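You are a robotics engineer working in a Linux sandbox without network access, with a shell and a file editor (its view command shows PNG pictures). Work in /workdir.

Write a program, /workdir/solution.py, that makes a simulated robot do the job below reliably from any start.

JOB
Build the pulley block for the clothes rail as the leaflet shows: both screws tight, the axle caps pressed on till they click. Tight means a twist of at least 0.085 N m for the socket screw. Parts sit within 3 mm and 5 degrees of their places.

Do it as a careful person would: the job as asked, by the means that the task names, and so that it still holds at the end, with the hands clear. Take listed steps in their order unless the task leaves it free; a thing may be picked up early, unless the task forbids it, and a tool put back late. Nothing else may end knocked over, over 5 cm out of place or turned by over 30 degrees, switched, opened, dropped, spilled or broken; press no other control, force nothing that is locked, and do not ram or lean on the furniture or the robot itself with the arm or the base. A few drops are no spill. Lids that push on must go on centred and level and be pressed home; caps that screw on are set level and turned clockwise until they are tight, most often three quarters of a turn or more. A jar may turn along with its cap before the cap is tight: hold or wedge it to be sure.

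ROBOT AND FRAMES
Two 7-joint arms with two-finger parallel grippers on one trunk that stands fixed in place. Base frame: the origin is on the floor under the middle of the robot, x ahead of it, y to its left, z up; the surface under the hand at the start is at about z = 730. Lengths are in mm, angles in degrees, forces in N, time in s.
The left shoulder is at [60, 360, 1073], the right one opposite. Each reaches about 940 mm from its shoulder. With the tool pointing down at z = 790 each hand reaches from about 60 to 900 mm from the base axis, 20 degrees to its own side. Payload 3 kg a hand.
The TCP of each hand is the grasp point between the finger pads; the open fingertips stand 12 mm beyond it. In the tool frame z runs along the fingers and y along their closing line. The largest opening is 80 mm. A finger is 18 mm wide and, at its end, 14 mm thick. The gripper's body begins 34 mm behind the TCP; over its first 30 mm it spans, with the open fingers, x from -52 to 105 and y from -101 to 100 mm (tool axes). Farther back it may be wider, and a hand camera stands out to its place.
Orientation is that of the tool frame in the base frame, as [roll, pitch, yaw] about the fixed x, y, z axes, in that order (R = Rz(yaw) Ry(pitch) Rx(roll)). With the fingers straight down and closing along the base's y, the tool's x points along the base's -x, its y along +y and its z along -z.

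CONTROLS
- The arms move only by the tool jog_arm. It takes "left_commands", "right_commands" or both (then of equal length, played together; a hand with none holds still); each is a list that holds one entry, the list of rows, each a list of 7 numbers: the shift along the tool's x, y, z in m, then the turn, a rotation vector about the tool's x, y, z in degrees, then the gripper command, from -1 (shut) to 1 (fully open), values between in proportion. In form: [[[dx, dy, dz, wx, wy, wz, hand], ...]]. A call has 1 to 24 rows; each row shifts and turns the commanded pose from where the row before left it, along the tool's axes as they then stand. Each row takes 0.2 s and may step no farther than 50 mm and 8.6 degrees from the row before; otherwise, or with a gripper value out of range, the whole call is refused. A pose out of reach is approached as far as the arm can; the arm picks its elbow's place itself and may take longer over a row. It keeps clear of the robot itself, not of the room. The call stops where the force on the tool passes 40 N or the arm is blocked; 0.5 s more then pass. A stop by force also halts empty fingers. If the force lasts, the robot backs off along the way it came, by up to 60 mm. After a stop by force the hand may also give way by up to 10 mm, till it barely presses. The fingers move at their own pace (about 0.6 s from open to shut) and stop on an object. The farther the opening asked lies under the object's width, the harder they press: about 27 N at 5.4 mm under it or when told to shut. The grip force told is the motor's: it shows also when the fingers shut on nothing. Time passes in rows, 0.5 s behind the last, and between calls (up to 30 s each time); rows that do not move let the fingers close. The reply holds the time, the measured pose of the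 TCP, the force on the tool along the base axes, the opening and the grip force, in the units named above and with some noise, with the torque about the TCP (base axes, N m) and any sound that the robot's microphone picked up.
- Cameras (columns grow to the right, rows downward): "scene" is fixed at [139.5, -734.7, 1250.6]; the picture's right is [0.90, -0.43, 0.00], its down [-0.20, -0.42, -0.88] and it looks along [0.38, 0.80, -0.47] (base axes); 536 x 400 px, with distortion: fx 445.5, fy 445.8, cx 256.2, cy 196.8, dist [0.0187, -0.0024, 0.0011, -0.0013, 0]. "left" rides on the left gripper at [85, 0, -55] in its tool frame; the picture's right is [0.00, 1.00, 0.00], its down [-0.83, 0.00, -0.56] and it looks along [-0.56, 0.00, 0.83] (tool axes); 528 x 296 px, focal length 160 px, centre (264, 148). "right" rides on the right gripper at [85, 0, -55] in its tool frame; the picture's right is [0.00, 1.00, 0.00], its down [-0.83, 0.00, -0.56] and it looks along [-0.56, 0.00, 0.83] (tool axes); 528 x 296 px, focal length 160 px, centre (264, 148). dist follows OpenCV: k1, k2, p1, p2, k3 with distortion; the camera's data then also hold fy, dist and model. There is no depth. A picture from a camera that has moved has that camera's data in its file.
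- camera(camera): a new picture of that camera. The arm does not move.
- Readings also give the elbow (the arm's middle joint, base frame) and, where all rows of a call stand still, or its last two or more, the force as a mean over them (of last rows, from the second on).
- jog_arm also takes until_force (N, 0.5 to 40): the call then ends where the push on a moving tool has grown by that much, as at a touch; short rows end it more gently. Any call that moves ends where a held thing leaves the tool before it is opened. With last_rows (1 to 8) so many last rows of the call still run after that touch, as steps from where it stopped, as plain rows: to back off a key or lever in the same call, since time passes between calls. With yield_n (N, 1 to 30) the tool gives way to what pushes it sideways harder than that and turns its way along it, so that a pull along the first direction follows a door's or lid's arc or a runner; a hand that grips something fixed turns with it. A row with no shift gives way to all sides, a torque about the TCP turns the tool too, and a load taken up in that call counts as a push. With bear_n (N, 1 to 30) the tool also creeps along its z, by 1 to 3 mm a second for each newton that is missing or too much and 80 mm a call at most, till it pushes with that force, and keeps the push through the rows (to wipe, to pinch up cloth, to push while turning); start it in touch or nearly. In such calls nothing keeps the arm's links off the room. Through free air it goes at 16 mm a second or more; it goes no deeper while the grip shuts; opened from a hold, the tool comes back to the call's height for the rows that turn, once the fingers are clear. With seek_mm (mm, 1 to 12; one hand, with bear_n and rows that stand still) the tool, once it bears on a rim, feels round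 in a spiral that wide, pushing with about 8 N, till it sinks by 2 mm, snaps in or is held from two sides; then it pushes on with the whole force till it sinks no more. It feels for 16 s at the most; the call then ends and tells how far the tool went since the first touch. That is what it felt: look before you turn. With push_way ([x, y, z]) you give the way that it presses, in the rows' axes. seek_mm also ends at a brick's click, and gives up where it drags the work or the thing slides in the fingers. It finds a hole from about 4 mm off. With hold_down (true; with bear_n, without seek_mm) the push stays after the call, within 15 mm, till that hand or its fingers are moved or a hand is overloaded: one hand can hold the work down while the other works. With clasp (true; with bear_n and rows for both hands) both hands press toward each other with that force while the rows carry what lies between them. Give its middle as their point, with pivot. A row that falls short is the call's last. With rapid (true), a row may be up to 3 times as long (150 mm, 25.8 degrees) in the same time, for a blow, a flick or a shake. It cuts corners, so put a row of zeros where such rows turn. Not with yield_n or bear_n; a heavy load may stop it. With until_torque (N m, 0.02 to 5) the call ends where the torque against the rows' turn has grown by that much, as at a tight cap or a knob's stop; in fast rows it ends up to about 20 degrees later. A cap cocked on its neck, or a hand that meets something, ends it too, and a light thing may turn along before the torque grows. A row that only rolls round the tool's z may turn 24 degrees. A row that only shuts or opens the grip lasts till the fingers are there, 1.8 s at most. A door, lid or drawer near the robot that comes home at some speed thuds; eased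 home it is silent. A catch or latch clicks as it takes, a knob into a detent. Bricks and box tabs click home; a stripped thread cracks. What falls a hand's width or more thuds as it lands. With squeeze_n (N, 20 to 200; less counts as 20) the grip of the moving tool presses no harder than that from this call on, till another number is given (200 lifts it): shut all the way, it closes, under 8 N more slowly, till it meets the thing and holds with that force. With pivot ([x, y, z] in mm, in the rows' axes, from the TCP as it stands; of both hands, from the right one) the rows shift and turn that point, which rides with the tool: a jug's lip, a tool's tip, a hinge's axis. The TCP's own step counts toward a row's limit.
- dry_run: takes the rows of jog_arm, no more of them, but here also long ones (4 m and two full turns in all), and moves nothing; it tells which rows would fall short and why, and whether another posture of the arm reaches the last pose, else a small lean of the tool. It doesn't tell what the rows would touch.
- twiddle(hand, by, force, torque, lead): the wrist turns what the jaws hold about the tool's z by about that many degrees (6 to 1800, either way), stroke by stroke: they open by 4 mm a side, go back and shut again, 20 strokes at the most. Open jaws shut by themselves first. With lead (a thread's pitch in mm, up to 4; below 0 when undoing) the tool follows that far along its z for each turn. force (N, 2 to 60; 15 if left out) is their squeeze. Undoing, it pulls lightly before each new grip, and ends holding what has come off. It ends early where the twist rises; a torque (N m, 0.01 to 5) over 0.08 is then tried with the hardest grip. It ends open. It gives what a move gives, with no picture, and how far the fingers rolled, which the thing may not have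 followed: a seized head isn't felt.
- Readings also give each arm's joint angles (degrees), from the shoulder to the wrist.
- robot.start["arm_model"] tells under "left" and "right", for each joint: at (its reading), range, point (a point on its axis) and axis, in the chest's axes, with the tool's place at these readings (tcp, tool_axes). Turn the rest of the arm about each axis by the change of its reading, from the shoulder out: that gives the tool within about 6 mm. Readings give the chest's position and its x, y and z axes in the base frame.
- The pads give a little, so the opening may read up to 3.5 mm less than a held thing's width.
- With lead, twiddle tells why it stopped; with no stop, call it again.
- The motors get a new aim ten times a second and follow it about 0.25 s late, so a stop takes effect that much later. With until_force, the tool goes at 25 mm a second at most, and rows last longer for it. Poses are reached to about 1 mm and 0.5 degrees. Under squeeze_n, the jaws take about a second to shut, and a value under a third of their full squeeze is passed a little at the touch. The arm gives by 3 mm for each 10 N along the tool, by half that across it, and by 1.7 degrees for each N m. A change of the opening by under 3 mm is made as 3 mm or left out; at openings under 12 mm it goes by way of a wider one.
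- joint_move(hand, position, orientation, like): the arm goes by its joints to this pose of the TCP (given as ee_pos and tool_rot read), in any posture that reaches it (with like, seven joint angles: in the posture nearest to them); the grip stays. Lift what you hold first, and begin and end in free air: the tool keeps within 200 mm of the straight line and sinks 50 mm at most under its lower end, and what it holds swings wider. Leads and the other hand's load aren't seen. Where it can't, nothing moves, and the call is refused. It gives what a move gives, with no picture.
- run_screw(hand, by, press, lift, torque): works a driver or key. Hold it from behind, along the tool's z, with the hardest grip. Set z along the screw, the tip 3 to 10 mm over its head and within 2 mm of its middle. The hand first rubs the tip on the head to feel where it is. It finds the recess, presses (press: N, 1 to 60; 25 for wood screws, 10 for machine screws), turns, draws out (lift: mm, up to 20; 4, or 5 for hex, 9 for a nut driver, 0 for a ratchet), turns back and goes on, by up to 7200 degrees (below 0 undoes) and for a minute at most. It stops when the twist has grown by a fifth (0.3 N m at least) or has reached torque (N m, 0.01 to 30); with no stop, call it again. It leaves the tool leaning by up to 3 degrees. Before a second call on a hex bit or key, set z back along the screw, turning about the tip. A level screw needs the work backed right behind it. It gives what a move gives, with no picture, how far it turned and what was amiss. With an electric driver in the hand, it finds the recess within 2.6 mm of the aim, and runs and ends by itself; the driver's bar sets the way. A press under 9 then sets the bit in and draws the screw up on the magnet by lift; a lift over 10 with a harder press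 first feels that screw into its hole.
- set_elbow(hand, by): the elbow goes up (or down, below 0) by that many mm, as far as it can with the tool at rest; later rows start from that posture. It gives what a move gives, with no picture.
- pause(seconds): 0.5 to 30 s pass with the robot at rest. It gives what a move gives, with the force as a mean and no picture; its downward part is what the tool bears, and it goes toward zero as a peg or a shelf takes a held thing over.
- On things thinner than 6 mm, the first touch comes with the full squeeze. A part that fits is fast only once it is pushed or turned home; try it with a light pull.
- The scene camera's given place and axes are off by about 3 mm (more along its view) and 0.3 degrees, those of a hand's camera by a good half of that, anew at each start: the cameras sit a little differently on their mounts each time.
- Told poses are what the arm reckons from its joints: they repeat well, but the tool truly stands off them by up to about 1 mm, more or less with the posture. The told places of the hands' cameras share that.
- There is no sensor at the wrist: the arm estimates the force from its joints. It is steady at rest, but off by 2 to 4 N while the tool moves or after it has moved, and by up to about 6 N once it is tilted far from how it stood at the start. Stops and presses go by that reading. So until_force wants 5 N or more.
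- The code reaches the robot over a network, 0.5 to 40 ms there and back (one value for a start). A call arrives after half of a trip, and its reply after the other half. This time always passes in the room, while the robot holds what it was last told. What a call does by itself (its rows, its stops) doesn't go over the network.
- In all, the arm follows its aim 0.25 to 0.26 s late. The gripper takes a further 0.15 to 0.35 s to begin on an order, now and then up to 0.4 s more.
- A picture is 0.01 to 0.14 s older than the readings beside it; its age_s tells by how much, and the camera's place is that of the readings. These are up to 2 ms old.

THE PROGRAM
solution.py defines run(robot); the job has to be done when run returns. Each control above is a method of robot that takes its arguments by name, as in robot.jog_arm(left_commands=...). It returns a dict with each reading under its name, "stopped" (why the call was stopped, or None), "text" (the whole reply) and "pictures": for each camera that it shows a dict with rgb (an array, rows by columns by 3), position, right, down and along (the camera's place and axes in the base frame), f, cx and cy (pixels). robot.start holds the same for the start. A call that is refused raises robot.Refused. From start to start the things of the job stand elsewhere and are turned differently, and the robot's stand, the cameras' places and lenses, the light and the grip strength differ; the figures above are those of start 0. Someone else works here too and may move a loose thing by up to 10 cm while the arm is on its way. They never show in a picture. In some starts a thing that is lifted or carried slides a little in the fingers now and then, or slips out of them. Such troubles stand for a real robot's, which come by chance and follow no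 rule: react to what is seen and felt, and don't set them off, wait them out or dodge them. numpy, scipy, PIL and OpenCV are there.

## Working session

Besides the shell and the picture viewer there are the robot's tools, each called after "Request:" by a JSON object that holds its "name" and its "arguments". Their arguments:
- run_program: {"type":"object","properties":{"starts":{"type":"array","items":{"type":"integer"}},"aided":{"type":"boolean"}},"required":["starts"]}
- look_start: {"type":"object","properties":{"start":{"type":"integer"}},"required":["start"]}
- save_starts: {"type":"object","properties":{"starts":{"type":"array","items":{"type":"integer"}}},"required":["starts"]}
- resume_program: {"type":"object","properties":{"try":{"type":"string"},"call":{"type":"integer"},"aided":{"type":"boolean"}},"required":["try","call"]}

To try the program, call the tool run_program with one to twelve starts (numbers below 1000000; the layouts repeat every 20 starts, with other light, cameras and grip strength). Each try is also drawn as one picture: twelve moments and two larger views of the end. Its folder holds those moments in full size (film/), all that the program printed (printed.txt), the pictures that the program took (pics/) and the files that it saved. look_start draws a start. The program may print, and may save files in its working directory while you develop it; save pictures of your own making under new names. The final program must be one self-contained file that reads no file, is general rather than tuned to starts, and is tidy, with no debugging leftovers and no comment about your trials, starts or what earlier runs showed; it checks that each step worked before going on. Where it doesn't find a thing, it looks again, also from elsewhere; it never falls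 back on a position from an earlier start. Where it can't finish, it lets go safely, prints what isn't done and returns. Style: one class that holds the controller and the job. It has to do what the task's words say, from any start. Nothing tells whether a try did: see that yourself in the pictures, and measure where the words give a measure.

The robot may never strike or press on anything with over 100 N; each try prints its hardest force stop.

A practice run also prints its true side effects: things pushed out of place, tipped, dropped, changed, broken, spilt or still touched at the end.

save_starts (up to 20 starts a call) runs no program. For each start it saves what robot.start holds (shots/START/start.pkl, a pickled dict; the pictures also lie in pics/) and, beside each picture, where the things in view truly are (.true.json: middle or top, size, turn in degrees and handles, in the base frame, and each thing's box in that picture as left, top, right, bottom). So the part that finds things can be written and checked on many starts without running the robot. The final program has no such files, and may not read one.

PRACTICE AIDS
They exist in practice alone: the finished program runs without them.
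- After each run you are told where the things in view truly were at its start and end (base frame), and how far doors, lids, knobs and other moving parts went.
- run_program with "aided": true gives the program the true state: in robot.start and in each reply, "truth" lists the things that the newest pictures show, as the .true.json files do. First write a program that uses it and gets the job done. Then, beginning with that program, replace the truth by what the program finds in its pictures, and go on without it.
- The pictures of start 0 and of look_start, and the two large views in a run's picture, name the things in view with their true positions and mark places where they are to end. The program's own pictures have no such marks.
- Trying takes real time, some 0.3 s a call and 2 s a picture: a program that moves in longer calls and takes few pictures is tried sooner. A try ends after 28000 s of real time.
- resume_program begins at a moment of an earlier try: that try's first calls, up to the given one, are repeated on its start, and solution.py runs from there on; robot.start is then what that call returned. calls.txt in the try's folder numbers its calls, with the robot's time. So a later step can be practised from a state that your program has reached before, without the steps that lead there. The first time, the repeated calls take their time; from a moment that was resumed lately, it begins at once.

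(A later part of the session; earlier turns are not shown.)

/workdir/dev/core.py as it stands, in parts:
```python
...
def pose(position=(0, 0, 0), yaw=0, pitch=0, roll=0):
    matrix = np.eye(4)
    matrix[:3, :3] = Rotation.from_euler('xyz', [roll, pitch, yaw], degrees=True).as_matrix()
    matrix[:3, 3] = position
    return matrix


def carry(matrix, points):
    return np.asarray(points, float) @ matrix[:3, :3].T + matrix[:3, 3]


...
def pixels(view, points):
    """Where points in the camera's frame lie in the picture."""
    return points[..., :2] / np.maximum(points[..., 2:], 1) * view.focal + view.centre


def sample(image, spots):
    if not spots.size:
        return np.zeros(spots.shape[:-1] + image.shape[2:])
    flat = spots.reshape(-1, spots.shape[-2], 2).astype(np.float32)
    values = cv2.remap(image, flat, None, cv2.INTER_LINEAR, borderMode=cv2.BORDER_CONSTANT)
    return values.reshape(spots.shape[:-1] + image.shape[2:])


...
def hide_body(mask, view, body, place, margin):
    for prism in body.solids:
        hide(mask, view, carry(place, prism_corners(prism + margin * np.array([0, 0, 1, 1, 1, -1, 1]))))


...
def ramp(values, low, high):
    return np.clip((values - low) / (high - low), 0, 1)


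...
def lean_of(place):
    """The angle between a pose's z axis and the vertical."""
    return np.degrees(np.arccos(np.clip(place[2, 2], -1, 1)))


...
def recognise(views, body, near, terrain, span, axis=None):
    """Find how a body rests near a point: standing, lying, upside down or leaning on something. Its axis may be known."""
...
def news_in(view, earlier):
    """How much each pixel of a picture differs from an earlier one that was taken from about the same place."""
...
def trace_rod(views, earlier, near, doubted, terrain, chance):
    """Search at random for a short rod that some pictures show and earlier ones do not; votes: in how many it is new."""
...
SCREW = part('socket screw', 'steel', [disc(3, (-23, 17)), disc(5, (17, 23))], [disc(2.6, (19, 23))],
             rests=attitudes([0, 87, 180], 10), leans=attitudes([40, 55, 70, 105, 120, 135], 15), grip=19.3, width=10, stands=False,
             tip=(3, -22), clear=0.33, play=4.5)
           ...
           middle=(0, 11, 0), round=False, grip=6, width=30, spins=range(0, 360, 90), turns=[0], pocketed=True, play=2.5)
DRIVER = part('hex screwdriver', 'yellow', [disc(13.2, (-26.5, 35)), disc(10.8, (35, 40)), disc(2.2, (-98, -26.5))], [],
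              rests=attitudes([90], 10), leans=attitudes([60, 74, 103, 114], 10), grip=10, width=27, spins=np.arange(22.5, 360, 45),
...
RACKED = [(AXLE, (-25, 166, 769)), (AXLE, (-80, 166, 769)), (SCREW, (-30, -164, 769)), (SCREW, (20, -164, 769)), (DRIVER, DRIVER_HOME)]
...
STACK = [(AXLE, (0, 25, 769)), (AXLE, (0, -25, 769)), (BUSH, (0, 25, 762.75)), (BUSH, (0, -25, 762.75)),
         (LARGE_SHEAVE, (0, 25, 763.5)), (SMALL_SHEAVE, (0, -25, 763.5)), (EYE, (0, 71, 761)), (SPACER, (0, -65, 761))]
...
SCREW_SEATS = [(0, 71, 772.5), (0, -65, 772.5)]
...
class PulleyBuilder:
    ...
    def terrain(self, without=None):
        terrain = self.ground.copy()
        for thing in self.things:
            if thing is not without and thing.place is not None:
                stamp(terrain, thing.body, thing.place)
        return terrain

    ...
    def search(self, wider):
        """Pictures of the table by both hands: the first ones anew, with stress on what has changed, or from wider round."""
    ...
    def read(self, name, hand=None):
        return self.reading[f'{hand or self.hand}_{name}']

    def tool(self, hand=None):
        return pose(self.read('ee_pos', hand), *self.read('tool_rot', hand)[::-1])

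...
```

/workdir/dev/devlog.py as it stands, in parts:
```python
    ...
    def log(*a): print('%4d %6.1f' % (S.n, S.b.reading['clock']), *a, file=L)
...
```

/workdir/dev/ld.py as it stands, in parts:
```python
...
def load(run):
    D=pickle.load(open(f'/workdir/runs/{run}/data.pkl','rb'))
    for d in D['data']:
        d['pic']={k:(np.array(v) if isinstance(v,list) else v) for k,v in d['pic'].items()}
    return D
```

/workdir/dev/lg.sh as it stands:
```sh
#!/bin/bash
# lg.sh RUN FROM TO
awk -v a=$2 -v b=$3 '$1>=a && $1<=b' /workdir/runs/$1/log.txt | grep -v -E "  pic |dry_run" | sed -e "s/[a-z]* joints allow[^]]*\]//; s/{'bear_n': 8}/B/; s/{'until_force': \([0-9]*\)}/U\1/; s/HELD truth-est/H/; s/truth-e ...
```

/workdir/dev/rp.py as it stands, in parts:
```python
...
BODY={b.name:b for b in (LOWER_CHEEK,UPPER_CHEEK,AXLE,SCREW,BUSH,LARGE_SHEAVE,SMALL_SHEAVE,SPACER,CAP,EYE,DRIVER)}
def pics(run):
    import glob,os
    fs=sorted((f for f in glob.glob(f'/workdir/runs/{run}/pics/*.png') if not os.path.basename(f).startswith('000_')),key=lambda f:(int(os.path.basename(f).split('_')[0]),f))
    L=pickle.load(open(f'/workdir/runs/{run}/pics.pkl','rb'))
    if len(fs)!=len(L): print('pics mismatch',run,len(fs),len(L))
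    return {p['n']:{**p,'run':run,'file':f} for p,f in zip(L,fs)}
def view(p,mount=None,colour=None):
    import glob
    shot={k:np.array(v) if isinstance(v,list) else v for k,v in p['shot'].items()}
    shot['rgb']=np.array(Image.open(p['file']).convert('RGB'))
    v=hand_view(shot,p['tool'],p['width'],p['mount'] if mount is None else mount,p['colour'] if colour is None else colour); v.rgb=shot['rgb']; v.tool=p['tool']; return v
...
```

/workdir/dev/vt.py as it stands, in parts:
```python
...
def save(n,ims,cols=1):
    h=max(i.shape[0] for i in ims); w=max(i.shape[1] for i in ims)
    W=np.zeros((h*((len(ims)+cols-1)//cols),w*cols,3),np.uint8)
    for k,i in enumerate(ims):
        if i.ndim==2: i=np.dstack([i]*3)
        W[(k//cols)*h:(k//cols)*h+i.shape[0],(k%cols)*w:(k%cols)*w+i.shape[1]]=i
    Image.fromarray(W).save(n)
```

```bash
cd /workdir/dev; sed -n 180,257p p1.py; sed -n 284,335p p1.py; sed -n 373,471p p1.py; ls
```

```text
def ramp(values, low, high):
    return np.clip((values - low) / (high - low), 0, 1)


def colour_maps(view, board_colour):
    """How much each pixel looks like each of the parts' materials, judged against the board."""
    logs = np.log(view.image + 6) - board_colour
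    red, blue = logs[..., 0] - logs[..., 1], logs[..., 2] - logs[..., 1]
    window = int(np.clip(75 * view.focal / (view.camera[2, 3] - TABLE), 20, 100)) * 2 + 1
    around = np.log(cv2.medianBlur(view.image.astype(np.uint8), window) + 6.0) - board_colour
    bright = logs[..., 1] - around[..., 1]
    neutral = ramp(np.abs(red - blue), 0.4, 0.2) * ramp(np.abs(red + blue - 0.1), 0.3, 0.2)
    unlike = np.linalg.norm(logs - around - bright[..., None], axis=2)
    maps = {'red': ramp(red + blue, 0.25, 0.45) * ramp(red, 0.3, 0.5),
            'blue': ramp(blue, 0.14, 0.28),
            'yellow': np.maximum(ramp(red + blue, -0.05, -0.25), ramp(bright, 0.5, 0.8) * ramp(red + blue, 0.06, 0)),
            'white': ramp(bright, 0.15, 0.4) * neutral,
            'black': ramp(bright, -0.15, -0.45) * neutral,
            'steel': np.maximum(ramp(np.abs(bright), 0.1, 0.3), ramp(unlike, 0.05, 0.12)) * neutral,
            'wood': ramp(bright, 0.1, 0.3) * ramp(red - blue, 0.15, 0.25)}
    return {name: values.astype(np.float32) for name, values in maps.items()}


def edge_support(views, body, place, shifts=np.zeros((1, 3)), reach=1.0, terrain=None):
    """For each shift of a body, the share of its edges in view that the pictures show, and their length."""
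    shown, length = np.zeros(len(shifts)), np.zeros(len(shifts))
    for view in views:
        to_view = np.linalg.inv(view.camera)
        edges = drawn_edges(view, body, to_view @ place, terrain)
        spots = pixels(view, carry(to_view, carry(place, edges.points) + shifts[:, None]))
        sides = spots + reach * edges.normals, spots - reach * edges.normals
        first, second = (sample(view.image, side) for side in sides)
        contrast = (((first - second) / (first + second + 20)) ** 2).sum(-1)
        support = contrast / (contrast + 0.12 ** 2 * reach)
        if view.colours:
            support *= 0.5 + 0.5 * np.maximum(*(sample(view.colours[body.colour], side) for side in sides))
        weights = edges.weights * (sample(view.clear, spots) > 0.99)
        shown += (support * weights).sum(1)
        length += weights.sum(1)
    return shown / (length + 10), length


def fit_edges(pairs, relative, spread, widths=(2.0, 1.0, 0.7), terrain=None):
    """Find the parameters under which the bodies' edges lie on the pictures' edges.

    pairs: (view, body); relative(parameters): each body's pose in its camera; spread: how far
    each parameter may be off; widths: the search range of each round, in pixels.
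    """
    spread = np.asarray(spread, float)
    free = np.flatnonzero(spread)
    found = np.zeros(len(spread))
    for width in widths:
        offsets = np.arange(-3 * width - 1, 3 * width + 1.01, 0.25)
        moved = [relative(found + 0.01 * spread[k] * np.eye(len(spread))[k]) for k in free]
        slopes, profiles, weights = [], [], []
        for index, ((view, body), to_camera) in enumerate(zip(pairs, relative(found))):
            edges = drawn_edges(view, body, to_camera, terrain)
            slopes.append(np.stack([((pixels(view, carry(poses[index], edges.points)) - edges.spots) * edges.normals).sum(1)
                                    for poses in moved], 1) * 100)
            colours = sample(view.image, edges.spots[:, None] + edges.normals[:, None] * offsets[:, None])
            rises = (colours[:, 4:] - colours[:, :-4]) / (colours.mean(1, keepdims=True) + 10)
            profiles.append(np.linalg.norm(rises, axis=2))
            weights.append(edges.weights * (sample(view.clear, edges.spots) > 0.99))
        slopes, profiles, weights = np.vstack(slopes), np.vstack(profiles), np.concatenate(weights)
        offsets, before = offsets[2:-2], found[free] / spread[free]
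        change = np.zeros(len(free))
        for _ in range(12):
            near = np.exp(-0.5 * ((offsets - (slopes @ change)[:, None]) / width) ** 2)
            votes = (profiles / 0.12) ** 4 * near + 1e-9
            targets = votes @ offsets / votes.sum(1)
            strength = (profiles * near).max(1)
            trust = weights * strength ** 2 / (strength ** 2 + 0.15 ** 2)
            trust = trust / (1 + ((targets - slopes @ change) / width) ** 2) / width ** 2 * 0.2
            change = np.linalg.solve((slopes.T * trust) @ slopes + np.eye(len(free)), slopes.T @ (trust * targets) - before)
        found[free] += change * spread[free]
    return found


def confirm(views, body, place, terrain, span=3):
    """Find a body within a few millimetres of a pose that it is expected to have."""
    shifts = grid(span, 1)
    best = shifts[np.argmax(edge_support(views, body, place, shifts, terrain=terrain)[0])]
    return settle_on_edges(views, body, nudged(place, [*best, 0, 0, 0]), [2, 2, 0.5, 0, 0, 3], terrain)


def sits_at(views, fit, place, play, terrain):
    """Whether a body that was found near a seat is in it, and not beside it or askew on the rim of a pocket."""
    if np.linalg.norm(fit.place[:3, 3] - place[:3, 3]) > play:
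        return False
    return not fit.body.pocketed or lean_of(settle_on_edges(views, fit.body, fit.place, [1, 1, 1.5, 6, 6, 2], terrain).place) < 5.3


def slid_along(views, body, place):
    """The pose of a long body, shifted along its length to where the pictures show the most of it."""
    reach = max(0, int(body.radius) - 25)
    shifts = np.outer(np.arange(-reach, reach + 1), place[:3, np.argmax(np.ptp(body.rims, axis=0))])
    share, length = edge_support(views, body, place, shifts, reach=1.8)
    return nudged(place, [*shifts[np.argmax((share - 0.3) * length ** 0.5)], 0, 0, 0])


def recognise(views, body, near, terrain, span, axis=None):
    """Find how a body rests near a point: standing, lying, upside down or leaning on something. Its axis may be known."""
    rests, leans = body.rests, body.leans
    if axis is not None:
        along = pose(yaw=heading_of(axis), pitch=np.degrees(np.arccos(axis[2])))
        rests, leans = [rest for rest in rests if abs(rest[:3, 2] @ axis) > 0.97], [along, along @ pose(pitch=180)]
    ground = cv2.erode(terrain, np.ones((5, 5)))
    uneven = np.ptp(heights_at(terrain, near + grid(body.radius + 3, 3))) > 3
    step = np.mean([np.linalg.norm(view.camera[:3, 3] - near) / view.focal for view in views]) * 1.5
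    shifts, guesses = grid(span, step), []
    for stable, attitude in [(True, a) for a in rests] + [(False, a) for a in leans if uneven or not rests]:
        rims, places = carry(attitude, body.rims), near - carry(attitude, body.middle) + shifts
        places[:, 2] = (heights_at(ground, rims[::2] + places[:, None]) - rims[::2, 2]).max(1)
        place = nudged(attitude, [*np.median(places, 0), 0, 0, 0])
        share, length = edge_support(views, body, place, places - place[:3, 3], reach=1.8)
        merits = (share - 0.3) * length ** 0.5
        guesses.append((merits.max(), stable, nudged(attitude, [*places[np.argmax(merits)], 0, 0, 0])))
    guesses.sort(key=lambda guess: -guess[0])
    fits = [settle_on_edges(views, body, slid_along(views, body, place), [3, 3, 0.5, 0, 0, 8], terrain)
            for _, _, place in [guess for guess in guesses if guess[1]][:4]]
    for _, _, place in [guess for guess in guesses if not guess[1]][:4]:
        fit = settle_on_edges(views, body, slid_along(views, body, place), [3, 3, 3, 8, 8, 8], terrain)
        fit.merit *= 0.92
        if all(abs(lean_of(fit.place) - lean_of(rest)) > 8 for rest in rests):
            fits.append(fit)
    fits.sort(key=lambda fit: -fit.merit)
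    fits[0].rivals = fits[1:]  # DEV
    return fits[0]


def news_in(view, earlier):
    """How much each pixel of a picture differs from an earlier one that was taken from about the same place."""
    rows, columns = np.indices(view.clear.shape)
    rays = np.dstack([(np.dstack([columns, rows]) - view.centre) / view.focal, np.ones(rows.shape)])
    spots = pixels(earlier, carry(np.linalg.inv(earlier.camera) @ view.camera, 230 * rays))
    now, before, window = np.log(view.image + 6), np.log(sample(earlier.image, spots) + 6), np.ones((3, 3))
    now -= cv2.medianBlur(np.uint8(np.clip(128 + 100 * (now - before), 0, 255)), 41) / np.float32(100) - 1.28
    change = np.maximum(now - cv2.dilate(before, window), cv2.erode(before, window) - now).max(2)
    return ramp(change, 0.04, 0.14) * view.clear * sample(earlier.clear, spots)


def favour_news(view, earlier):
    """Play down the colours in a picture wherever an earlier one showed the same."""
    news = cv2.dilate(news_in(view, earlier), np.ones((3, 3)))
    view.colours = {name: colour * (0.25 + 0.75 * news) for name, colour in view.colours.items()}


def count_near(places, points):
    """How many of some places lie close to each point."""
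    return sum(np.linalg.norm(points - place, axis=-1) < 18 for place in places)


def trace_rod(views, earlier, near, doubted, terrain, chance):
    """Search at random for a short rod that some pictures show and earlier ones do not; votes: in how many it is new."""
    news = [cv2.GaussianBlur(news_in(*pair), (0, 0), 1.2) for pair in zip(views, earlier)]
    ground = cv2.erode(terrain, np.ones((3, 3)))

    def votes(points):
        seen = sum(sample(change, pixels(view, carry(np.linalg.inv(view.camera), points))) for view, change in zip(views, news))
        return seen - 0.7 * count_near(doubted, points)

    cells = np.stack([near + grid(260, 3)] * 3)
    cells[..., 2] = heights_at(ground, cells) + [[4], [13], [23]]
    cells = cells.reshape(-1, 3)[np.argsort(-votes(cells).ravel())[:150]]
    rods = np.hstack([cells.repeat(150, 0), chance.normal(size=(22500, 3))])
    for scatter in 4, 3, 2, 1.5, 1, 0.6, 0.3, 0:
        rods[:, 3:] /= np.linalg.norm(rods[:, 3:], axis=1, keepdims=True)
        axes = rods[:, None, :3] + rods[:, None, 3:] * np.linspace(-22, 22, 15)[:, None]
        gaps = (axes[..., 2] - heights_at(ground, axes)).min(1) - 1 - 4 * np.hypot(rods[:, 3], rods[:, 4])
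        scores = votes(axes).mean(1) - 0.1 * np.maximum(np.abs(gaps) - 1.5, 0)
        rods = rods[np.argsort(-scores)[:150]].repeat(30, 0)
        rods += scatter * chance.normal(size=rods.shape) * [1, 1, 1, 0.05, 0.05, 0.05]
    return Record(middle=rods[0, :3], axis=rods[0, 3:], votes=scores.max())


def colour_peaks(views, body, area, known, count):
    """The cells of an area (rows by columns of base points, 3 mm apart) most like a body in colour."""
    total, seen = np.zeros(area.shape[:2], np.float32), np.zeros(area.shape[:2], np.float32)
    for view in views:
        colour = view.colours[body.colour].copy()
        for other in known:
            if other.body.colour == body.colour:
                hide_body(colour, view, other.body, other.place, 2.5)
        spots = pixels(view, carry(np.linalg.inv(view.camera), area))
        weight = sample(view.clear, spots) / (((area - view.camera[:3, 3]) ** 2).sum(-1) / 300 ** 2)
        total += sample(colour, spots) * weight
        seen += weight
    likeness = total / (seen + 0.05) * (area[..., 2] < 800)
    size = min(body.radius, 25) / 3
    likeness = cv2.GaussianBlur(likeness, (0, 0), 0.55 * size) - 0.5 * cv2.GaussianBlur(likeness, (0, 0), 1.5 * size)
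    peaks = []
    while len(peaks) < count and likeness.max() > 0.06:
        peaks.append(area[np.unravel_index(np.argmax(likeness), likeness.shape)])
        likeness[np.linalg.norm(area - peaks[-1], axis=2) < 1.3 * body.radius] = 0
    return peaks


def best_views(views, point):
    """The pictures in the order of how well they show a point."""
    def drawback(view):
        spot = pixels(view, carry(np.linalg.inv(view.camera), [point]))
        return np.linalg.norm(view.camera[:3, 3] - point) + 1000 * (sample(view.clear, spot)[0] < 0.9)
    return sorted(views, key=drawback)


def hand_view(shot, tool, width, mount, board_colour):
    """A hand camera's picture with the camera's pose and a mask of what the fingers leave clear."""
    told = pose(shot['position'])
    told[:3, :3] = Rotation.from_matrix(np.stack([shot['right'], shot['down'], shot['along']], 1)).as_matrix()
    view = Record(image=cv2.GaussianBlur(np.float32(shot['rgb']), (0, 0), 0.6), focal=shot['f'],
                  centre=np.array([shot['cx'], shot['cy']]) - 0.5, tool=tool, told=told, camera=told @ mount, colours=None)
    view.clear = np.zeros(view.image.shape[:2], np.float32)
    view.clear[2:-16, 2:-2] = 1
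    for side in 1, -1:
        finger = [[x, side * (width / 2 + y), z] for x in (-11, 11) for y, z in ((-1, 13), (17, 13), (-1, -36), (30, -36))]
        hide(view.clear, view, carry(tool, finger))
    if board_colour is not None:
        view.colours = colour_maps(view, board_colour)
    return view


def colour_of(views, points):
    """The median hue that the pictures show at some points, as logarithms against green."""
    logs = []
    for view in views:
        spots = pixels(view, carry(np.linalg.inv(view.camera), points))
        logs.append(np.log(sample(view.image, spots) + 6)[sample(view.clear, spots) > 0.99])
    logs = np.vstack(logs)
    return np.median(logs - logs[:, 1:2], 0)
base0.py
base1.py
build.py
cal.pkl
collect.py
core.py
devlog.py
dr.sh
e1.py
e10.py
e2.py
e3.py
e4.py
e5.py
e6.py
e7.py
e8.py
e9.py
ed.py
hand_ov.py
held.py
ins.py
ld.py
lg.sh
mock.py
mont.py
p1.py
p1_old.py
p1_v1.py
p1_v2.py
p1_v3.py
p1_v4.py
p1_v5.py
p1_v6.py
p1_v7.py
p1_v8.py
p1_v9.py
p2.py
p2_v1.py
p2_v2.py
p2_v3.py
p2_v4.py
p2_v5.py
p2_v6.py
p2_v7.py
p2_v8.py
p2_v9.py
p_bench.py
p_hand.py
p_shapes.py
rp.py
shapes.py
shapes_old.py
smoke.py
solution_v9_final.py
t1.py
t_b3.py
t_b4.py
t_bench.py
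t_bench2.py
t_cal.py
t_cal2.py
t_cal3.py
t_cap.py
t_cert.py
t_cheek.py
t_col.py
t_col2.py
t_det.py
t_drv.py
t_drv2.py
t_drv3.py
t_empty.py
t_gap.py
t_head.py
t_head2.py
t_head3.py
t_head4.py
t_head5.py
t_held.py
t_held2.py
t_held3.py
t_held4.py
t_ins.py
t_lie.py
t_news.py
t_one.py
t_parts.py
t_plan.py
t_push.py
t_rodplan.py
t_sight.py
t_stat.py
t_sup.py
t_sweep.py
t_tilt.py
t_tilt2.py
t_tip.py
t_tipstat.py
t_trace.py
t_z.py
tv.py
vt.py
x_cheek.py
x_drill.py
x_drill3.py
x_inhand.py
x_rods.py
x_screw.py
x_state.py
```

```bash
cd /workdir/dev; cat rp.py; cat t_trace.py; grep -n -E "OVERLOOK|  pic " ../runs/033_start260/log.txt | grep -A4 "OVERLOOK.*socket" | head -16
```

```text
from core import *
import pickle, time
from PIL import Image
np.set_printoptions(suppress=True, precision=1, linewidth=200)
BODY={b.name:b for b in (LOWER_CHEEK,UPPER_CHEEK,AXLE,SCREW,BUSH,LARGE_SHEAVE,SMALL_SHEAVE,SPACER,CAP,EYE,DRIVER)}
def pics(run):
    import glob,os
    fs=sorted((f for f in glob.glob(f'/workdir/runs/{run}/pics/*.png') if not os.path.basename(f).startswith('000_')),key=lambda f:(int(os.path.basename(f).split('_')[0]),f))
    L=pickle.load(open(f'/workdir/runs/{run}/pics.pkl','rb'))
    if len(fs)!=len(L): print('pics mismatch',run,len(fs),len(L))
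    return {p['n']:{**p,'run':run,'file':f} for p,f in zip(L,fs)}
def view(p,mount=None,colour=None):
    import glob
    shot={k:np.array(v) if isinstance(v,list) else v for k,v in p['shot'].items()}
    shot['rgb']=np.array(Image.open(p['file']).convert('RGB'))
    v=hand_view(shot,p['tool'],p['width'],p['mount'] if mount is None else mount,p['colour'] if colour is None else colour); v.rgb=shot['rgb']; v.tool=p['tool']; return v
def terrain(p,without=None):
    t=np.full((1100,1400),TABLE,np.float32); stamp(t,FIXTURES,p['frame'])
    for n,pl in p['things']:
        if pl is not None and not (without is not None and np.linalg.norm(pl[:3,3]-without[1][:3,3])<4 and n==without[0]): stamp(t,BODY[n],pl)
    return t
def overlay(V,items,k=3,gamma=.7):
    im=cv2.resize(V.rgb,None,fx=k,fy=k,interpolation=cv2.INTER_CUBIC); im=(255*(im/255.)**gamma).astype(np.uint8)
    for body,T in items:
        e=drawn_edges(V,body,np.linalg.inv(V.camera)@T)
        for u in (e.spots+.5)*k-.5:
            if 0<=u[0]<im.shape[1] and 0<=u[1]<im.shape[0]: cv2.circle(im,tuple(np.round(u*16).astype(int)),10,(255,0,255),-1,cv2.LINE_AA,4)
    return im[::-1,::-1].copy()
def crop(V,items,c,k,h,w):
    im=overlay(V,items,k); u=pixels(V,carry(np.linalg.inv(V.camera),[c]))[0]; x,y=(528-u[0])*k,(296-u[1])*k
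    return cv2.warpAffine(im,np.float32([[1,0,w/2-x],[0,1,h/2-y]]),(w,h))
from rp import *
import vt,sys
run,n='019_start128',49
P=pics(run); ns=sorted(P); after=[k for k in ns if k>n][:3]
V=[view(P[k]) for k in after]
E=[view(min((q for q in P.values() if q['n']<40 and q['hand']==P[k]['hand']),key=lambda q:np.linalg.norm(q['tool']-P[k]['tool'])),P[k]['mount'],P[k]['colour']) for k in after]
p=P[after[0]]
for v in V: hide_body(v.clear,v,AXLE,p['frame']@pose((-25,166,769)),2)
t=time.time(); print(trace_rod(V,E,carry(p['frame'],(0,80,760)),terrain(p),np.random.default_rng(0)),trace_rod.last[1],time.time()-t)
print([(t['centre'],t['tilt']) for t in p['truth'] if t['name']=='axle'])
418: 238  376.8 OVERLOOK right socket screw
420: 240  381.2   pic 71 right
422: 242  384.4   pic 72 right
424: 244  387.6   pic 73 right
426: 246  390.8   pic 74 right
--
460: 266  419.2 OVERLOOK left socket screw
464: 270  429.5   pic 80 right
466: 272  432.7   pic 81 right
468: 274  435.9   pic 82 right
470: 276  439.1   pic 83 right
--
502: 296  472.4 OVERLOOK left socket screw
506: 300  481.6   pic 89 right
508: 302  484.8   pic 90 right
510: 304  488.0   pic 91 right
```

```bash
cd /workdir/dev; cat > t_chg.py <<'EOF'
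from rp import *
import sys
P=pics(sys.argv[1]); E=[view(P[int(k)]) for k in sys.argv[2].split(',')]; V=[view(P[int(k)]) for k in sys.argv[3].split(',')]
c=np.array([float(x) for x in sys.argv[4].split(',')]); rows=[]
for v,e in zip(V,E):
    n=news_in(v,e); u=pixels(v,carry(np.linalg.inv(v.camera),[c]))[0]; k=3; M=np.float32([[k,0,200-k*u[0]],[0,k,120-k*u[1]]])
    g=lambda im:cv2.warpAffine(im,M,(400,240),flags=cv2.INTER_CUBIC)
    G=lambda im:(255*(im/255.)**.7).astype(np.uint8)
    rows.append(np.hstack([g(G(e.rgb)),g(G(v.rgb)),g(np.dstack([np.uint8(n*255)]*3))])); print((v.tool-e.tool)[:3,3])
Image.fromarray(np.vstack(rows)).save('/tmp/chg.png')
EOF
python3 t_chg.py 033_start260 240,242,244,246 300,302,304,306 468,-144,746
```

```text
[ 0.9  0.5 -1.4]
[ 0.2 -0.5  0.1]
[ 0.4 -0.8 -0.1]
[ 0.4 -0.1 -0.1]
```

View /tmp/chg.png

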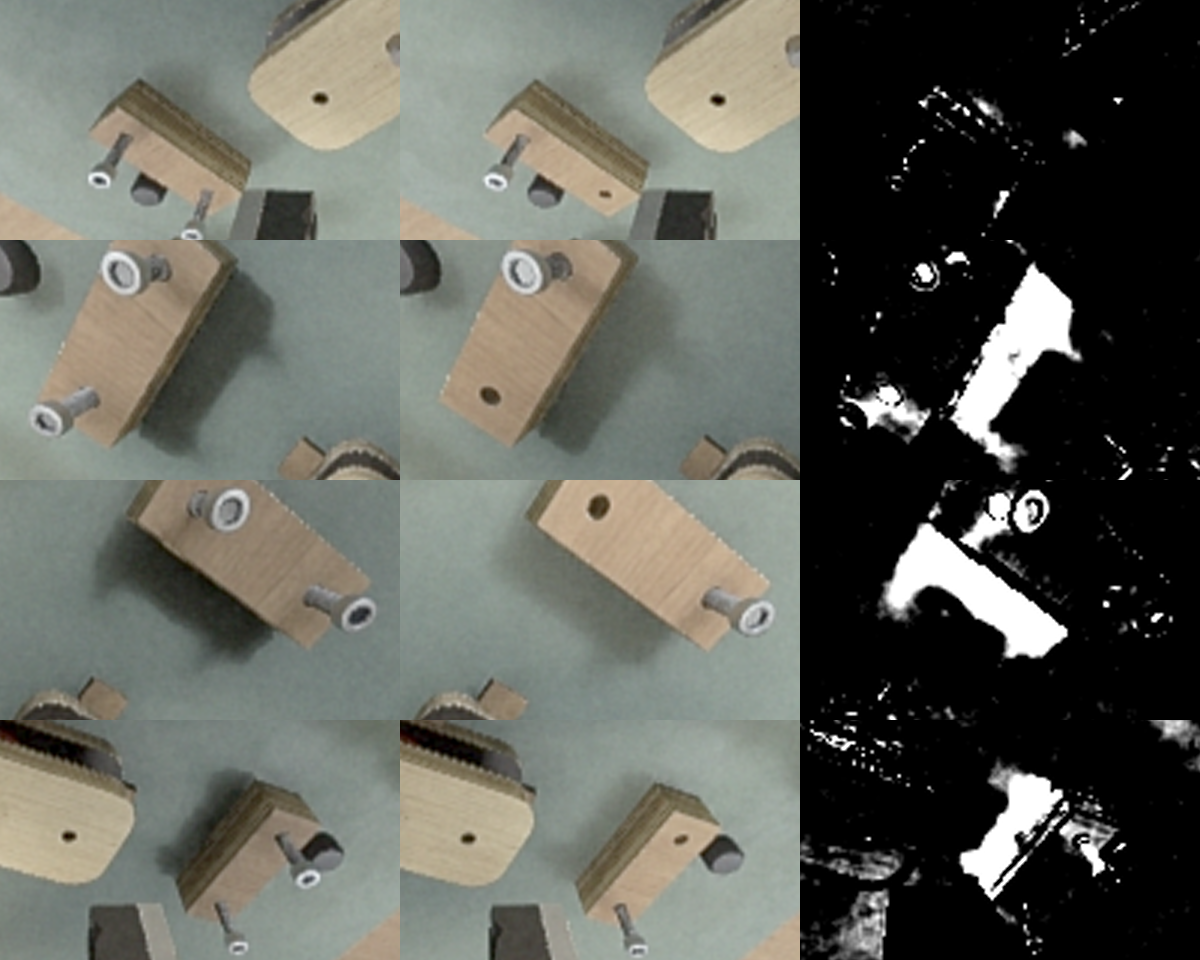

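```bash
cd /workdir/dev; cat > mk_traces.py <<'EOF'
from rp import *
import glob,os,re
out=[]
for d in sorted(glob.glob('/workdir/runs/0[23]*_start*')):
    run=os.path.basename(d)
    if not os.path.exists(d+'/pics.pkl') or int(run[:3])<24: continue
    lines=open(d+'/log.txt').read().split('\n'); P=None; sets=[]; cur=None
    for l in lines:
        m=re.match(r' *(\d+) +[\d.]+ OVERLOOK \w+ (.*)',l)
        if m: cur=[m[2].strip(),[]]; sets.append(cur)
        m=re.match(r' *(\d+) +[\d.]+ +pic ',l)
        if m and cur and len(cur[1])<4: cur[1].append(int(m[1]))
    sets=[s for s in sets if len(s[1])==4]
    if len(sets)<=4 and 'trace' not in ''.join(lines): continue
    P=pics(run); seen=[]
    for i,(name,ns) in enumerate(sets):
        if any(n not in P for n in ns): continue
        e=next((s for s in sets[:i] if s[0]==name and all(np.linalg.norm((P[a]['tool']-P[b]['tool'])[:2,3])<4 for a,b in zip(s[1],ns))),None)
        if e is None or not P[ns[0]]['truth']: continue
        F=P[ns[0]]['frame']; seats=[q for b,q in STACK+RACKED+[(SCREW,s) for s in SCREW_SEATS] if b.name==name]
        c=[t for n in ns for t in P[n]['truth'] if t['name']==name and not(min(np.linalg.norm((np.array(t['centre'])-carry(F,q))[:2]) for q in seats)<4 and min(t['tilt'],180-t['tilt'])<6)]
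        if not c: continue
        t=c[-1]
        if sum(np.linalg.norm(np.array(t['centre'])-s)<5 for s in seen)>=2: continue
        seen.append(np.array(t['centre']))
        out.append(dict(run=run,name=name,E=[P[n] for n in e[1]],V=[P[n] for n in ns],centre=np.array(t['centre']),tilt=t['tilt']))
pickle.dump(out,open('/tmp/traces.pkl','wb')); print(len(out))
EOF
python3 mk_traces.py
cat > t_tr2.py <<'EOF'
from rp import *
import core,sys
from multiprocessing import Pool
D=pickle.load(open('/tmp/traces.pkl','rb'))
exec(open('v_news.py').read())
def one(a):
    i,names=a; d=D[i]; E=[view(p) for p in d['E']]; V=[view(p) for p in d['V']]; p=d['V'][0]; body=BODY[d['name']]
    before=[pl for n,pl in d['E'][0]['things'] if n==d['name'] and pl is not None]; now=[pl for n,pl in p['things'] if n==d['name'] and pl is not None]
    mid=np.mean([v.tool@np.array([-30,0,0,1]) for v in E],0)[:3]
    seats=[q for b,q in STACK+[(SCREW,s) for s in SCREW_SEATS] if b is body]
    home=min((h for b,h in RACKED if b is body),key=lambda h:min(np.linalg.norm((carry(p['frame'],np.add(h,g)/2)-mid)[:2]) for g in seats))
    for v in V+E: hide_body(v.clear,v,body,p['frame']@pose(home),2)
    T=terrain({**d['E'][0]},(d['name'],p['frame']@pose(home))); res=[]
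    for n in names:
        core.news_in=VARIANTS[n]; t=core.trace_rod(V,E,np.r_[mid[:2],760],[],T,np.random.default_rng(0))
        res.append((np.linalg.norm(t.middle-d['centre']),t.votes))
    return res
if __name__=='__main__':
    names=sys.argv[1:]; cv2.setNumThreads(1)
    R=np.array(Pool(2).map(one,[(i,names) for i in range(len(D))])); np.save('/tmp/R.npy',R)
    for k,n in enumerate(names):
        hit=R[:,k,0]<12; print(n,'hits',hit.sum(),'of',len(D),'hit votes',np.percentile(R[hit,k,1],[5,25,50]).round(2),'miss votes',np.percentile(R[~hit,k,1],[50,75,100]).round(2),'false>1.4',(~hit&(R[:,k,1]>1.4)).sum(),'hit>1.4',(hit&(R[:,k,1]>1.4)).sum())
EOF
cat > v_news.py <<'EOF'
def aligned(view, earlier):
    rows, columns = np.indices(view.clear.shape)
    rays = np.dstack([(np.dstack([columns, rows]) - view.centre) / view.focal, np.ones(rows.shape)])
    spots = pixels(earlier, carry(np.linalg.inv(earlier.camera) @ view.camera, 230 * rays))
    return np.log(view.image + 6), np.log(sample(earlier.image, spots) + 6), view.clear * sample(earlier.clear, spots)
def base(now,before,size=41):
    window=np.ones((3,3))
    now = now - (cv2.medianBlur(np.uint8(np.clip(128 + 100 * (now - before), 0, 255)), size) / np.float32(100) - 1.28)
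    return np.maximum(now - cv2.dilate(before, window), cv2.erode(before, window) - now).max(2)
def standing(logs,size):
    return np.abs(logs - np.log(cv2.medianBlur(np.uint8(np.exp(logs)-6+.5), size) + np.float32(6))).max(2)
def mk(size=41,stand=0,chroma=0,mix=0):
    def f(view,earlier):
        now,before,ok=aligned(view,earlier); n=ramp(base(now,before,size),0.04,0.14)
        if stand: n=n*ramp(cv2.blur(standing(now,stand),(5,5))-mix*cv2.blur(standing(before,stand),(5,5)),0.02,0.07)
        if chroma:
            d=cv2.GaussianBlur(now-before,(0,0),1.2); d=d-d.mean(2,keepdims=True); d-=np.median(d,(0,1)); n=n*ramp(np.linalg.norm(d,axis=2),chroma/2,chroma)
        return n*ok
    return f
VARIANTS=dict(A=mk(),m21=mk(21),s21=mk(41,21),s21m=mk(41,21,0,.5),s21M=mk(41,21,0,1),c4=mk(41,0,.04),c6=mk(41,0,.06),s21c=mk(41,21,.04,.5))
EOF
time timeout 570 python3 t_tr2.py A m21 s21 s21m s21M c4 c6 s21c
```

```text
122
A hits 88 of 122 hit votes [1.8 2.5 3. ] miss votes [2.9 3.2 3.7] false>1.4 34 hit>1.4 88
m21 hits 106 of 122 hit votes [1.7 2.3 2.7] miss votes [2.1 2.8 3.5] false>1.4 16 hit>1.4 106
s21 hits 96 of 122 hit votes [1.8 2.5 3. ] miss votes [2.8 2.9 3.6] false>1.4 26 hit>1.4 96
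s21m hits 103 of 122 hit votes [1.8 2.4 2.8] miss votes [2.3 2.8 3.5] false>1.4 19 hit>1.4 103
s21M hits 103 of 122 hit votes [1.8 2.3 2.7] miss votes [2.5 2.8 3.2] false>1.4 19 hit>1.4 103
c4 hits 97 of 122 hit votes [1.5 2.2 2.5] miss votes [2.5 2.8 3.4] false>1.4 25 hit>1.4 94
c6 hits 77 of 122 hit votes [1.4 1.8 2.2] miss votes [1.6 2.4 3. ] false>1.4 25 hit>1.4 73
s21c hits 105 of 122 hit votes [1.5 2.2 2.5] miss votes [1.9 2.3 3. ] false>1.4 16 hit>1.4 103
real	4m9.917s
user	7m40.688s
sys	0m7.823s
```

```bash
cd /workdir/dev; cat >> v_news.py <<'EOF'
def ridge(f,w,s):
    def g(view,earlier):
        n=f(view,earlier); return n*ramp(cv2.GaussianBlur(n,(0,0),s),w,w/2)
    return g
VARIANTS.update(m15=mk(15),m17=mk(17),m21s=mk(21,21,0,.7),m21c=mk(21,0,.03),m21sc=mk(21,21,.03,.7),m17s=mk(17,17,0,.7),m25s=mk(25,15,0,.7),m21sr=ridge(mk(21,21,0,.7),.6,8))
EOF
time timeout 570 python3 t_tr2.py m15 m17 m21s m21c m21sc m17s m25s m21sr; python3 - <<'EOF'
import pickle,numpy as np
D=pickle.load(open('/tmp/traces.pkl','rb')); R=np.load('/tmp/R.npy')
for i,d in enumerate(D):
    if (R[i,:,0]>12).sum()>=3: print(i,d['run'][4:],d['name'][:5],d['V'][0]['n'],(np.linalg.inv(d['V'][0]['frame'])@np.r_[d['centre'],1])[:3].round(),d['tilt'],R[i,:,0].round(),R[i,2,1].round(1))
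EOF
```

```text
m15 hits 105 of 122 hit votes [1.6 2.2 2.6] miss votes [1.8 2.5 3. ] false>1.4 17 hit>1.4 103
m17 hits 106 of 122 hit votes [1.6 2.2 2.7] miss votes [1.9 2.6 3. ] false>1.4 16 hit>1.4 104
m21s hits 104 of 122 hit votes [1.7 2.2 2.6] miss votes [2.3 2.9 3.4] false>1.4 18 hit>1.4 104
m21c hits 106 of 122 hit votes [1.6 2.2 2.6] miss votes [1.9 2.3 3. ] false>1.4 16 hit>1.4 105
m21sc hits 106 of 122 hit votes [1.6 2.1 2.5] miss votes [1.9 2.3 3. ] false>1.4 16 hit>1.4 105
m17s hits 106 of 122 hit votes [1.6 2.1 2.6] miss votes [1.9 2.6 3. ] false>1.4 16 hit>1.4 104
m25s hits 107 of 122 hit votes [1.7 2.3 2.7] miss votes [1.9 2.6 3. ] false>1.4 15 hit>1.4 107
m21sr hits 100 of 122 hit votes [1.6 2.  2.3] miss votes [1.8 2.2 3. ] false>1.4 21 hit>1.4 99
29 start224 axle 85 [-64. 125. 765.] 0 [236. 235. 191. 189. 190. 236.   4.   2.] 3.0
30 start224 axle 146 [-64. 125. 765.] 0 [236. 236. 189. 188. 189. 236. 234.   5.] 3.0
45 start229 socke 461 [-119. -122.  746.] 87 [26.  5.  6. 24. 24.  5.  6. 27.] 2.0
53 start232 socke 282 [ 46. 100. 746.] 87 [23. 23. 19. 22. 23. 23. 20. 19.] 1.9
75 start239 axle 82 [-122.  -60.  747.] 90 [ 23.  23. 155. 156. 155.  23. 154. 153.] 2.7
76 start239 axle 117 [-121. -100.  747.] 90 [24. 23. 23. 14. 14. 23. 23. 29.] 2.9
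77 start239 axle 160 [-121.  -99.  747.] 90 [18. 19. 18.  5.  5. 18. 18. 26.] 2.8
94 start256 socke 392 [ 12. 130. 746.] 87 [25. 24. 25. 23. 24. 24. 25. 26.] 1.6
96 start256 socke 450 [-121.   41.  746.] 86 [26. 25. 19. 17. 19. 25. 19. 24.] 1.9
99 start257 socke 329 [-47. -14. 746.] 86 [21. 20. 20. 18. 19. 20. 19. 19.] 1.9
100 start257 socke 350 [-47. -14. 746.] 86 [23. 23. 22. 19. 19. 23. 22. 22.] 1.8
103 start258 axle 121 [-139. -141.  747.] 90 [14. 15. 15. 16. 16. 15. 15. 15.] 2.5
104 start258 axle 173 [-139. -141.  747.] 90 [14. 14. 14. 14. 14. 14. 14. 15.] 2.5
109 start260 socke 300 [-120.   56.  746.] 86 [ 17.  18.  17. 236.  18.  18.  18.  18.] 1.7
110 start260 socke 331 [-119.   58.  746.] 86 [18. 18. 18. 19. 18. 18. 18. 19.] 1.8
119 start263 socke 281 [-122.   41.  746.] 86 [20. 19. 19. 22. 23. 19. 23. 23.] 1.7
121 start263 socke 334 [-121.    1.  746.] 86 [196. 197. 197. 194. 194. 197. 196.   3.] 2.2
real	4m24.751s
user	8m9.526s
sys	0m7.300s
```

```bash
cd /workdir/dev; grep -n "trace" devlog.py | cut -c1-330; cat > t_tr3.py <<'EOF'
from rp import *
import core,sys,re
from multiprocessing import Pool
D=pickle.load(open('/tmp/traces.pkl','rb')); C=[]
for d in D:
    n=d['V'][-1]['n']; L=open(f"/workdir/runs/{d['run']}/log.txt").read().split('\n')
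    i=next((i for i,l in enumerate(L) if re.match(r' *%d +[\d.]+ +trace'%n,l)),None)
    if i is None: continue
    m=re.search(r'trace \[(.*?)\] lean (\d+) yaw (-?\d+) score ([\d.-]+)',L[i]); mid=np.array(m[1].split(),float); ax=pose(yaw=float(m[3]),pitch=float(m[2]))[:3,2]
    if np.linalg.norm(mid-d['centre'])>35: continue
    ns=[int(l.split()[0]) for l in L[i:i+12] if '  pic ' in l][:2]
    if len(ns)==2: C.append((d,ns,mid,ax,float(m[4])))
def one(k):
    d,ns,mid,ax,v=C[k]; P=pics(d['run']); V=[view(P[n]) for n in ns]; body=BODY[d['name']]; p=P[ns[0]]
    lost=[pl for n,pl in p['things'] if n==d['name'] and pl is not None and np.linalg.norm(pl[:3,3]-d['centre'])<40 and lean_of(pl)>5]
    T=terrain(p,(d['name'],lost[0]) if lost else None); r=[np.linalg.norm(mid-d['centre']),v,d['tilt']]
    for f in recognise(V,body,mid,T,4,ax),recognise(V,body,mid,T,10),recognise(V,body,mid,T,20):
        r+=[np.linalg.norm(f.middle-d['centre']),f.share,f.merit,lean_of(f.place)]
    return r
if __name__=='__main__':
    cv2.setNumThreads(1); R=np.array(Pool(2).map(one,range(len(C)))); np.save('/tmp/R3.npy',R); print(len(R),(R[:,3::4]<5).sum(0))
    best=np.array([r[3::4][np.argmax(r[5::4])] for r in R]); print('best',(best<5).sum())
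    np.set_printoptions(precision=2)
    for c,r in zip(C,R):
        if (r[3::4]>5).any(): print(c[0]['run'][9:],c[0]['name'][:3],c[1][0],'tr %.0f v%.1f tilt %d |'%tuple(r[:3]),*['%.0f %.2f %.1f l%.0f |'%tuple(r[j:j+4]) for j in (3,7,11)])
EOF
time timeout 570 python3 t_tr3.py
```

```text
1:import pickle as _pickle, time as _time, traceback as _tb
87:    def wrap_trace():
88:        f = trace_rod
90:            r = f(*a); p, ax = r.middle, r.axis; log('    trace', p, 'lean %.0f yaw %.0f score %.2f' % (np.degrees(np.arccos(abs(ax[2]))), np.degrees(np.arctan2(ax[1], ax[0])), r.votes), truth_of('axle', p), truth_of('socket screw', p)); return r
91:        globals()['trace_rod'] = g
92:    wrap_trace()
100 [84 89 89]
best 91
178 axl 93 tr 24 v3.7 tilt 0 | 26 0.37 1.1 l90 | 26 0.37 1.1 l90 | 1 0.70 7.0 l0 |
221 axl 64 tr 1 v3.7 tilt 0 | 2 0.50 3.1 l0 | 2 0.50 3.1 l0 | 20 0.53 3.2 l35 |
223 soc 368 tr 24 v2.6 tilt 86 | 22 0.27 -0.6 l121 | 16 0.33 0.6 l87 | 1 0.64 6.2 l87 |
223 soc 395 tr 22 v3.0 tilt 86 | 23 0.27 -0.6 l61 | 19 0.30 0.1 l87 | 1 0.64 6.3 l87 |
223 soc 451 tr 15 v2.4 tilt 87 | 13 0.23 -1.2 l55 | 1 0.64 6.1 l87 | 1 0.64 6.1 l87 |
227 axl 64 tr 6 v2.7 tilt 0 | 6 0.27 -0.4 l12 | 2 0.61 4.9 l0 | 2 0.61 4.9 l0 |
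229 axl 68 tr 3 v3.5 tilt 0 | 1 0.65 4.5 l179 | 19 0.50 2.9 l65 | 19 0.50 2.9 l65 |
229 soc 441 tr 7 v3.6 tilt 87 | 8 0.30 0.0 l87 | 2 0.33 0.6 l87 | 2 0.33 0.6 l87 |
232 soc 293 tr 20 v2.0 tilt 87 | 16 0.18 -2.0 l58 | 3 0.30 -0.1 l87 | 4 0.34 0.8 l87 |
232 soc 322 tr 12 v1.6 tilt 87 | 5 0.23 -1.3 l87 | 3 0.34 0.7 l87 | 3 0.34 0.7 l87 |
233 soc 280 tr 3 v2.8 tilt 87 | 1 0.39 1.6 l87 | 20 0.41 1.9 l37 | 31 0.46 2.6 l40 |
234 axl 64 tr 3 v3.8 tilt 0 | 1 0.45 2.4 l0 | 1 0.45 2.4 l0 | 20 0.47 2.5 l54 |
236 axl 64 tr 2 v3.9 tilt 0 | 1 0.41 1.8 l0 | 1 0.41 1.8 l0 | 13 0.44 2.3 l56 |
238 soc 370 tr 13 v1.9 tilt 87 | 10 0.28 -0.4 l66 | 0 0.46 2.9 l87 | 0 0.46 2.9 l87 |
239 axl 64 tr 2 v3.6 tilt 82 | 5 0.51 3.2 l70 | 7 0.54 4.1 l81 | 7 0.54 4.1 l81 |
239 axl 128 tr 23 v2.9 tilt 90 | 23 0.20 -1.6 l122 | 5 0.49 3.4 l90 | 3 0.62 5.8 l90 |
253 axl 64 tr 2 v3.5 tilt 82 | 5 0.48 3.4 l90 | 6 0.55 4.6 l90 | 6 0.55 4.6 l90 |
253 axl 231 tr 2 v2.8 tilt 90 | 6 0.42 2.1 l90 | 6 0.42 2.1 l90 | 6 0.42 2.1 l90 |
256 soc 378 tr 4 v2.1 tilt 130 | 1 0.57 4.4 l49 | 8 0.65 5.0 l125 | 8 0.65 5.0 l125 |
256 soc 428 tr 7 v2.3 tilt 87 | 5 0.39 1.7 l87 | 2 0.46 2.9 l87 | 2 0.46 2.9 l87 |
256 soc 458 tr 18 v1.9 tilt 86 | 19 0.12 -3.0 l55 | 3 0.34 0.8 l87 | 8 0.28 -0.3 l87 |
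257 soc 337 tr 16 v1.9 tilt 86 | 17 0.39 1.3 l127 | 5 0.55 4.5 l87 | 5 0.55 4.5 l87 |
258 axl 132 tr 15 v2.5 tilt 90 | 19 0.17 -2.1 l84 | 5 0.35 0.9 l90 | 7 0.33 0.5 l90 |
262 axl 94 tr 26 v3.6 tilt 0 | 23 0.42 2.2 l90 | 32 0.42 2.3 l90 | 2 0.69 6.6 l0 |
real	4m9.106s
user	7m44.650s
sys	0m6.000s
```

```bash
cd /workdir; f() { n=$(grep -n "DROP $2" runs/$1/log.txt | head -1 | cut -d: -f2 | awk '{print $1}'); dev/lg.sh $1 $n $((n+$3)) 150 | grep -v "^ *[0-9]* [0-9.]* [lr] [0-9]* \[" | grep -v -E "OVERLOOK|TAKE|FIND|FIT|confirm 3|ways 0" | sed 's/\[(.*)\] T/T/; s/ truth-est.*//; s/hex screwdriver//; s/moved lean/lean/; s/recognise/rec/' | head -$4; }; f 033_start262 hex 100 24; grep -c . runs/033_start262/log.txt; ls runs/033_start262/film
```

```text
 481 814.5 DROP  6 18
 483 817.5 SNAG RuntimeError('DRILL the  slipped')
 483 817.5 TIGHTEN right (0, 71, 772.5)
 487 822.0 rec 2  [494.7 -21.1 786.8] lean 61 share 0.16 merit -2.2 T [165.3 -74.9 -4
 487 822.0 rec 2  [657.5 -43.5 775.6] lean 117 share 0.31 merit 0.1 T [2.5 -52.5 -32.6
 491 837.4 rec 2  [648.2 -36.1 750.2] lean 116 share 0.42 merit 2.5 T [11.8 -59.9 -7.
 491 837.4 SEARCH right 
 506 864.3 rec 2  [651.7 -90.3 756.1] lean 90 share 0.45 merit 2.9 T [8.3 -5.7 -13.1] t
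 512 879.1 rec 2  [648.3 -32.3 748.5] lean 102 share 0.42 merit 3.0 T [11.7 -63.7 -5.5] 
 512 879.1 SWEEP right 
 512 879.1 SNAG RuntimeError('the hand finds no room at the ')
 512 879.1 TIGHTEN right (0, 71, 772.5)
 517 889.8 rec 2  [650.3 -28.7 756. ] lean 107 share 0.41 merit 2.8 T [9.7 -67.3 -13. ] 
 517 889.8 rec 2  [647.1 -33.4 745.4] lean 109 share 0.51 merit 4.7 T [12.9 -62.6 -2.4] 
 517 889.8 rec 2  [528.2 43.3 782.7] lean 101 share 0.24 merit -1.1 T [131.8 -139.3 
 517 889.8 rec 2  [408.1 -356.3 743.2] lean 90 share 0.00 merit -0.0 T [251.9 260.3 -
 517 889.8 rec 2  [400.8 -80.7 755.4] lean 90 share 0.25 merit -0.7 T [259.2 -15.3 -12
 522 914.3 rec 2  [650.7 -26.8 757.4] lean 99 share 0.38 merit 2.3 T [9.3 -69.2 -14.4] t
 522 914.3 SEARCH right 
 538 942.2 rec 2  [654. -36.5 756.2] lean 90 share 0.45 merit 2.8 T [6. -59.5 -13.2] til
 544 956.5 rec 2  [648.2 -32.8 748.1] lean 102 share 0.42 merit 2.8 T [11.8 -63.2 -5.1] 
 544 956.5 SEARCH right 
 563 996.3 rec 2  [655.8 -98. 757.5] lean 90 share 0.46 merit 2.8 [(90, 2.0), (90, 2.0), (110, 1.7)]
 563 996.3 rec 2  [502.6 -211.7 777.3] lean 54 share 0.14 merit -3.1 [(52, -3.1), (57, -3.3), (73, -3.4)]
1405
00_0s.png
01_75s.png
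02_126s.png
03_182s.png
04_287s.png
05_444s.png
06_684s.png
07_911s.png
08_1133s.png
09_1327s.png
10_1635s.png
11_1916s.png
```

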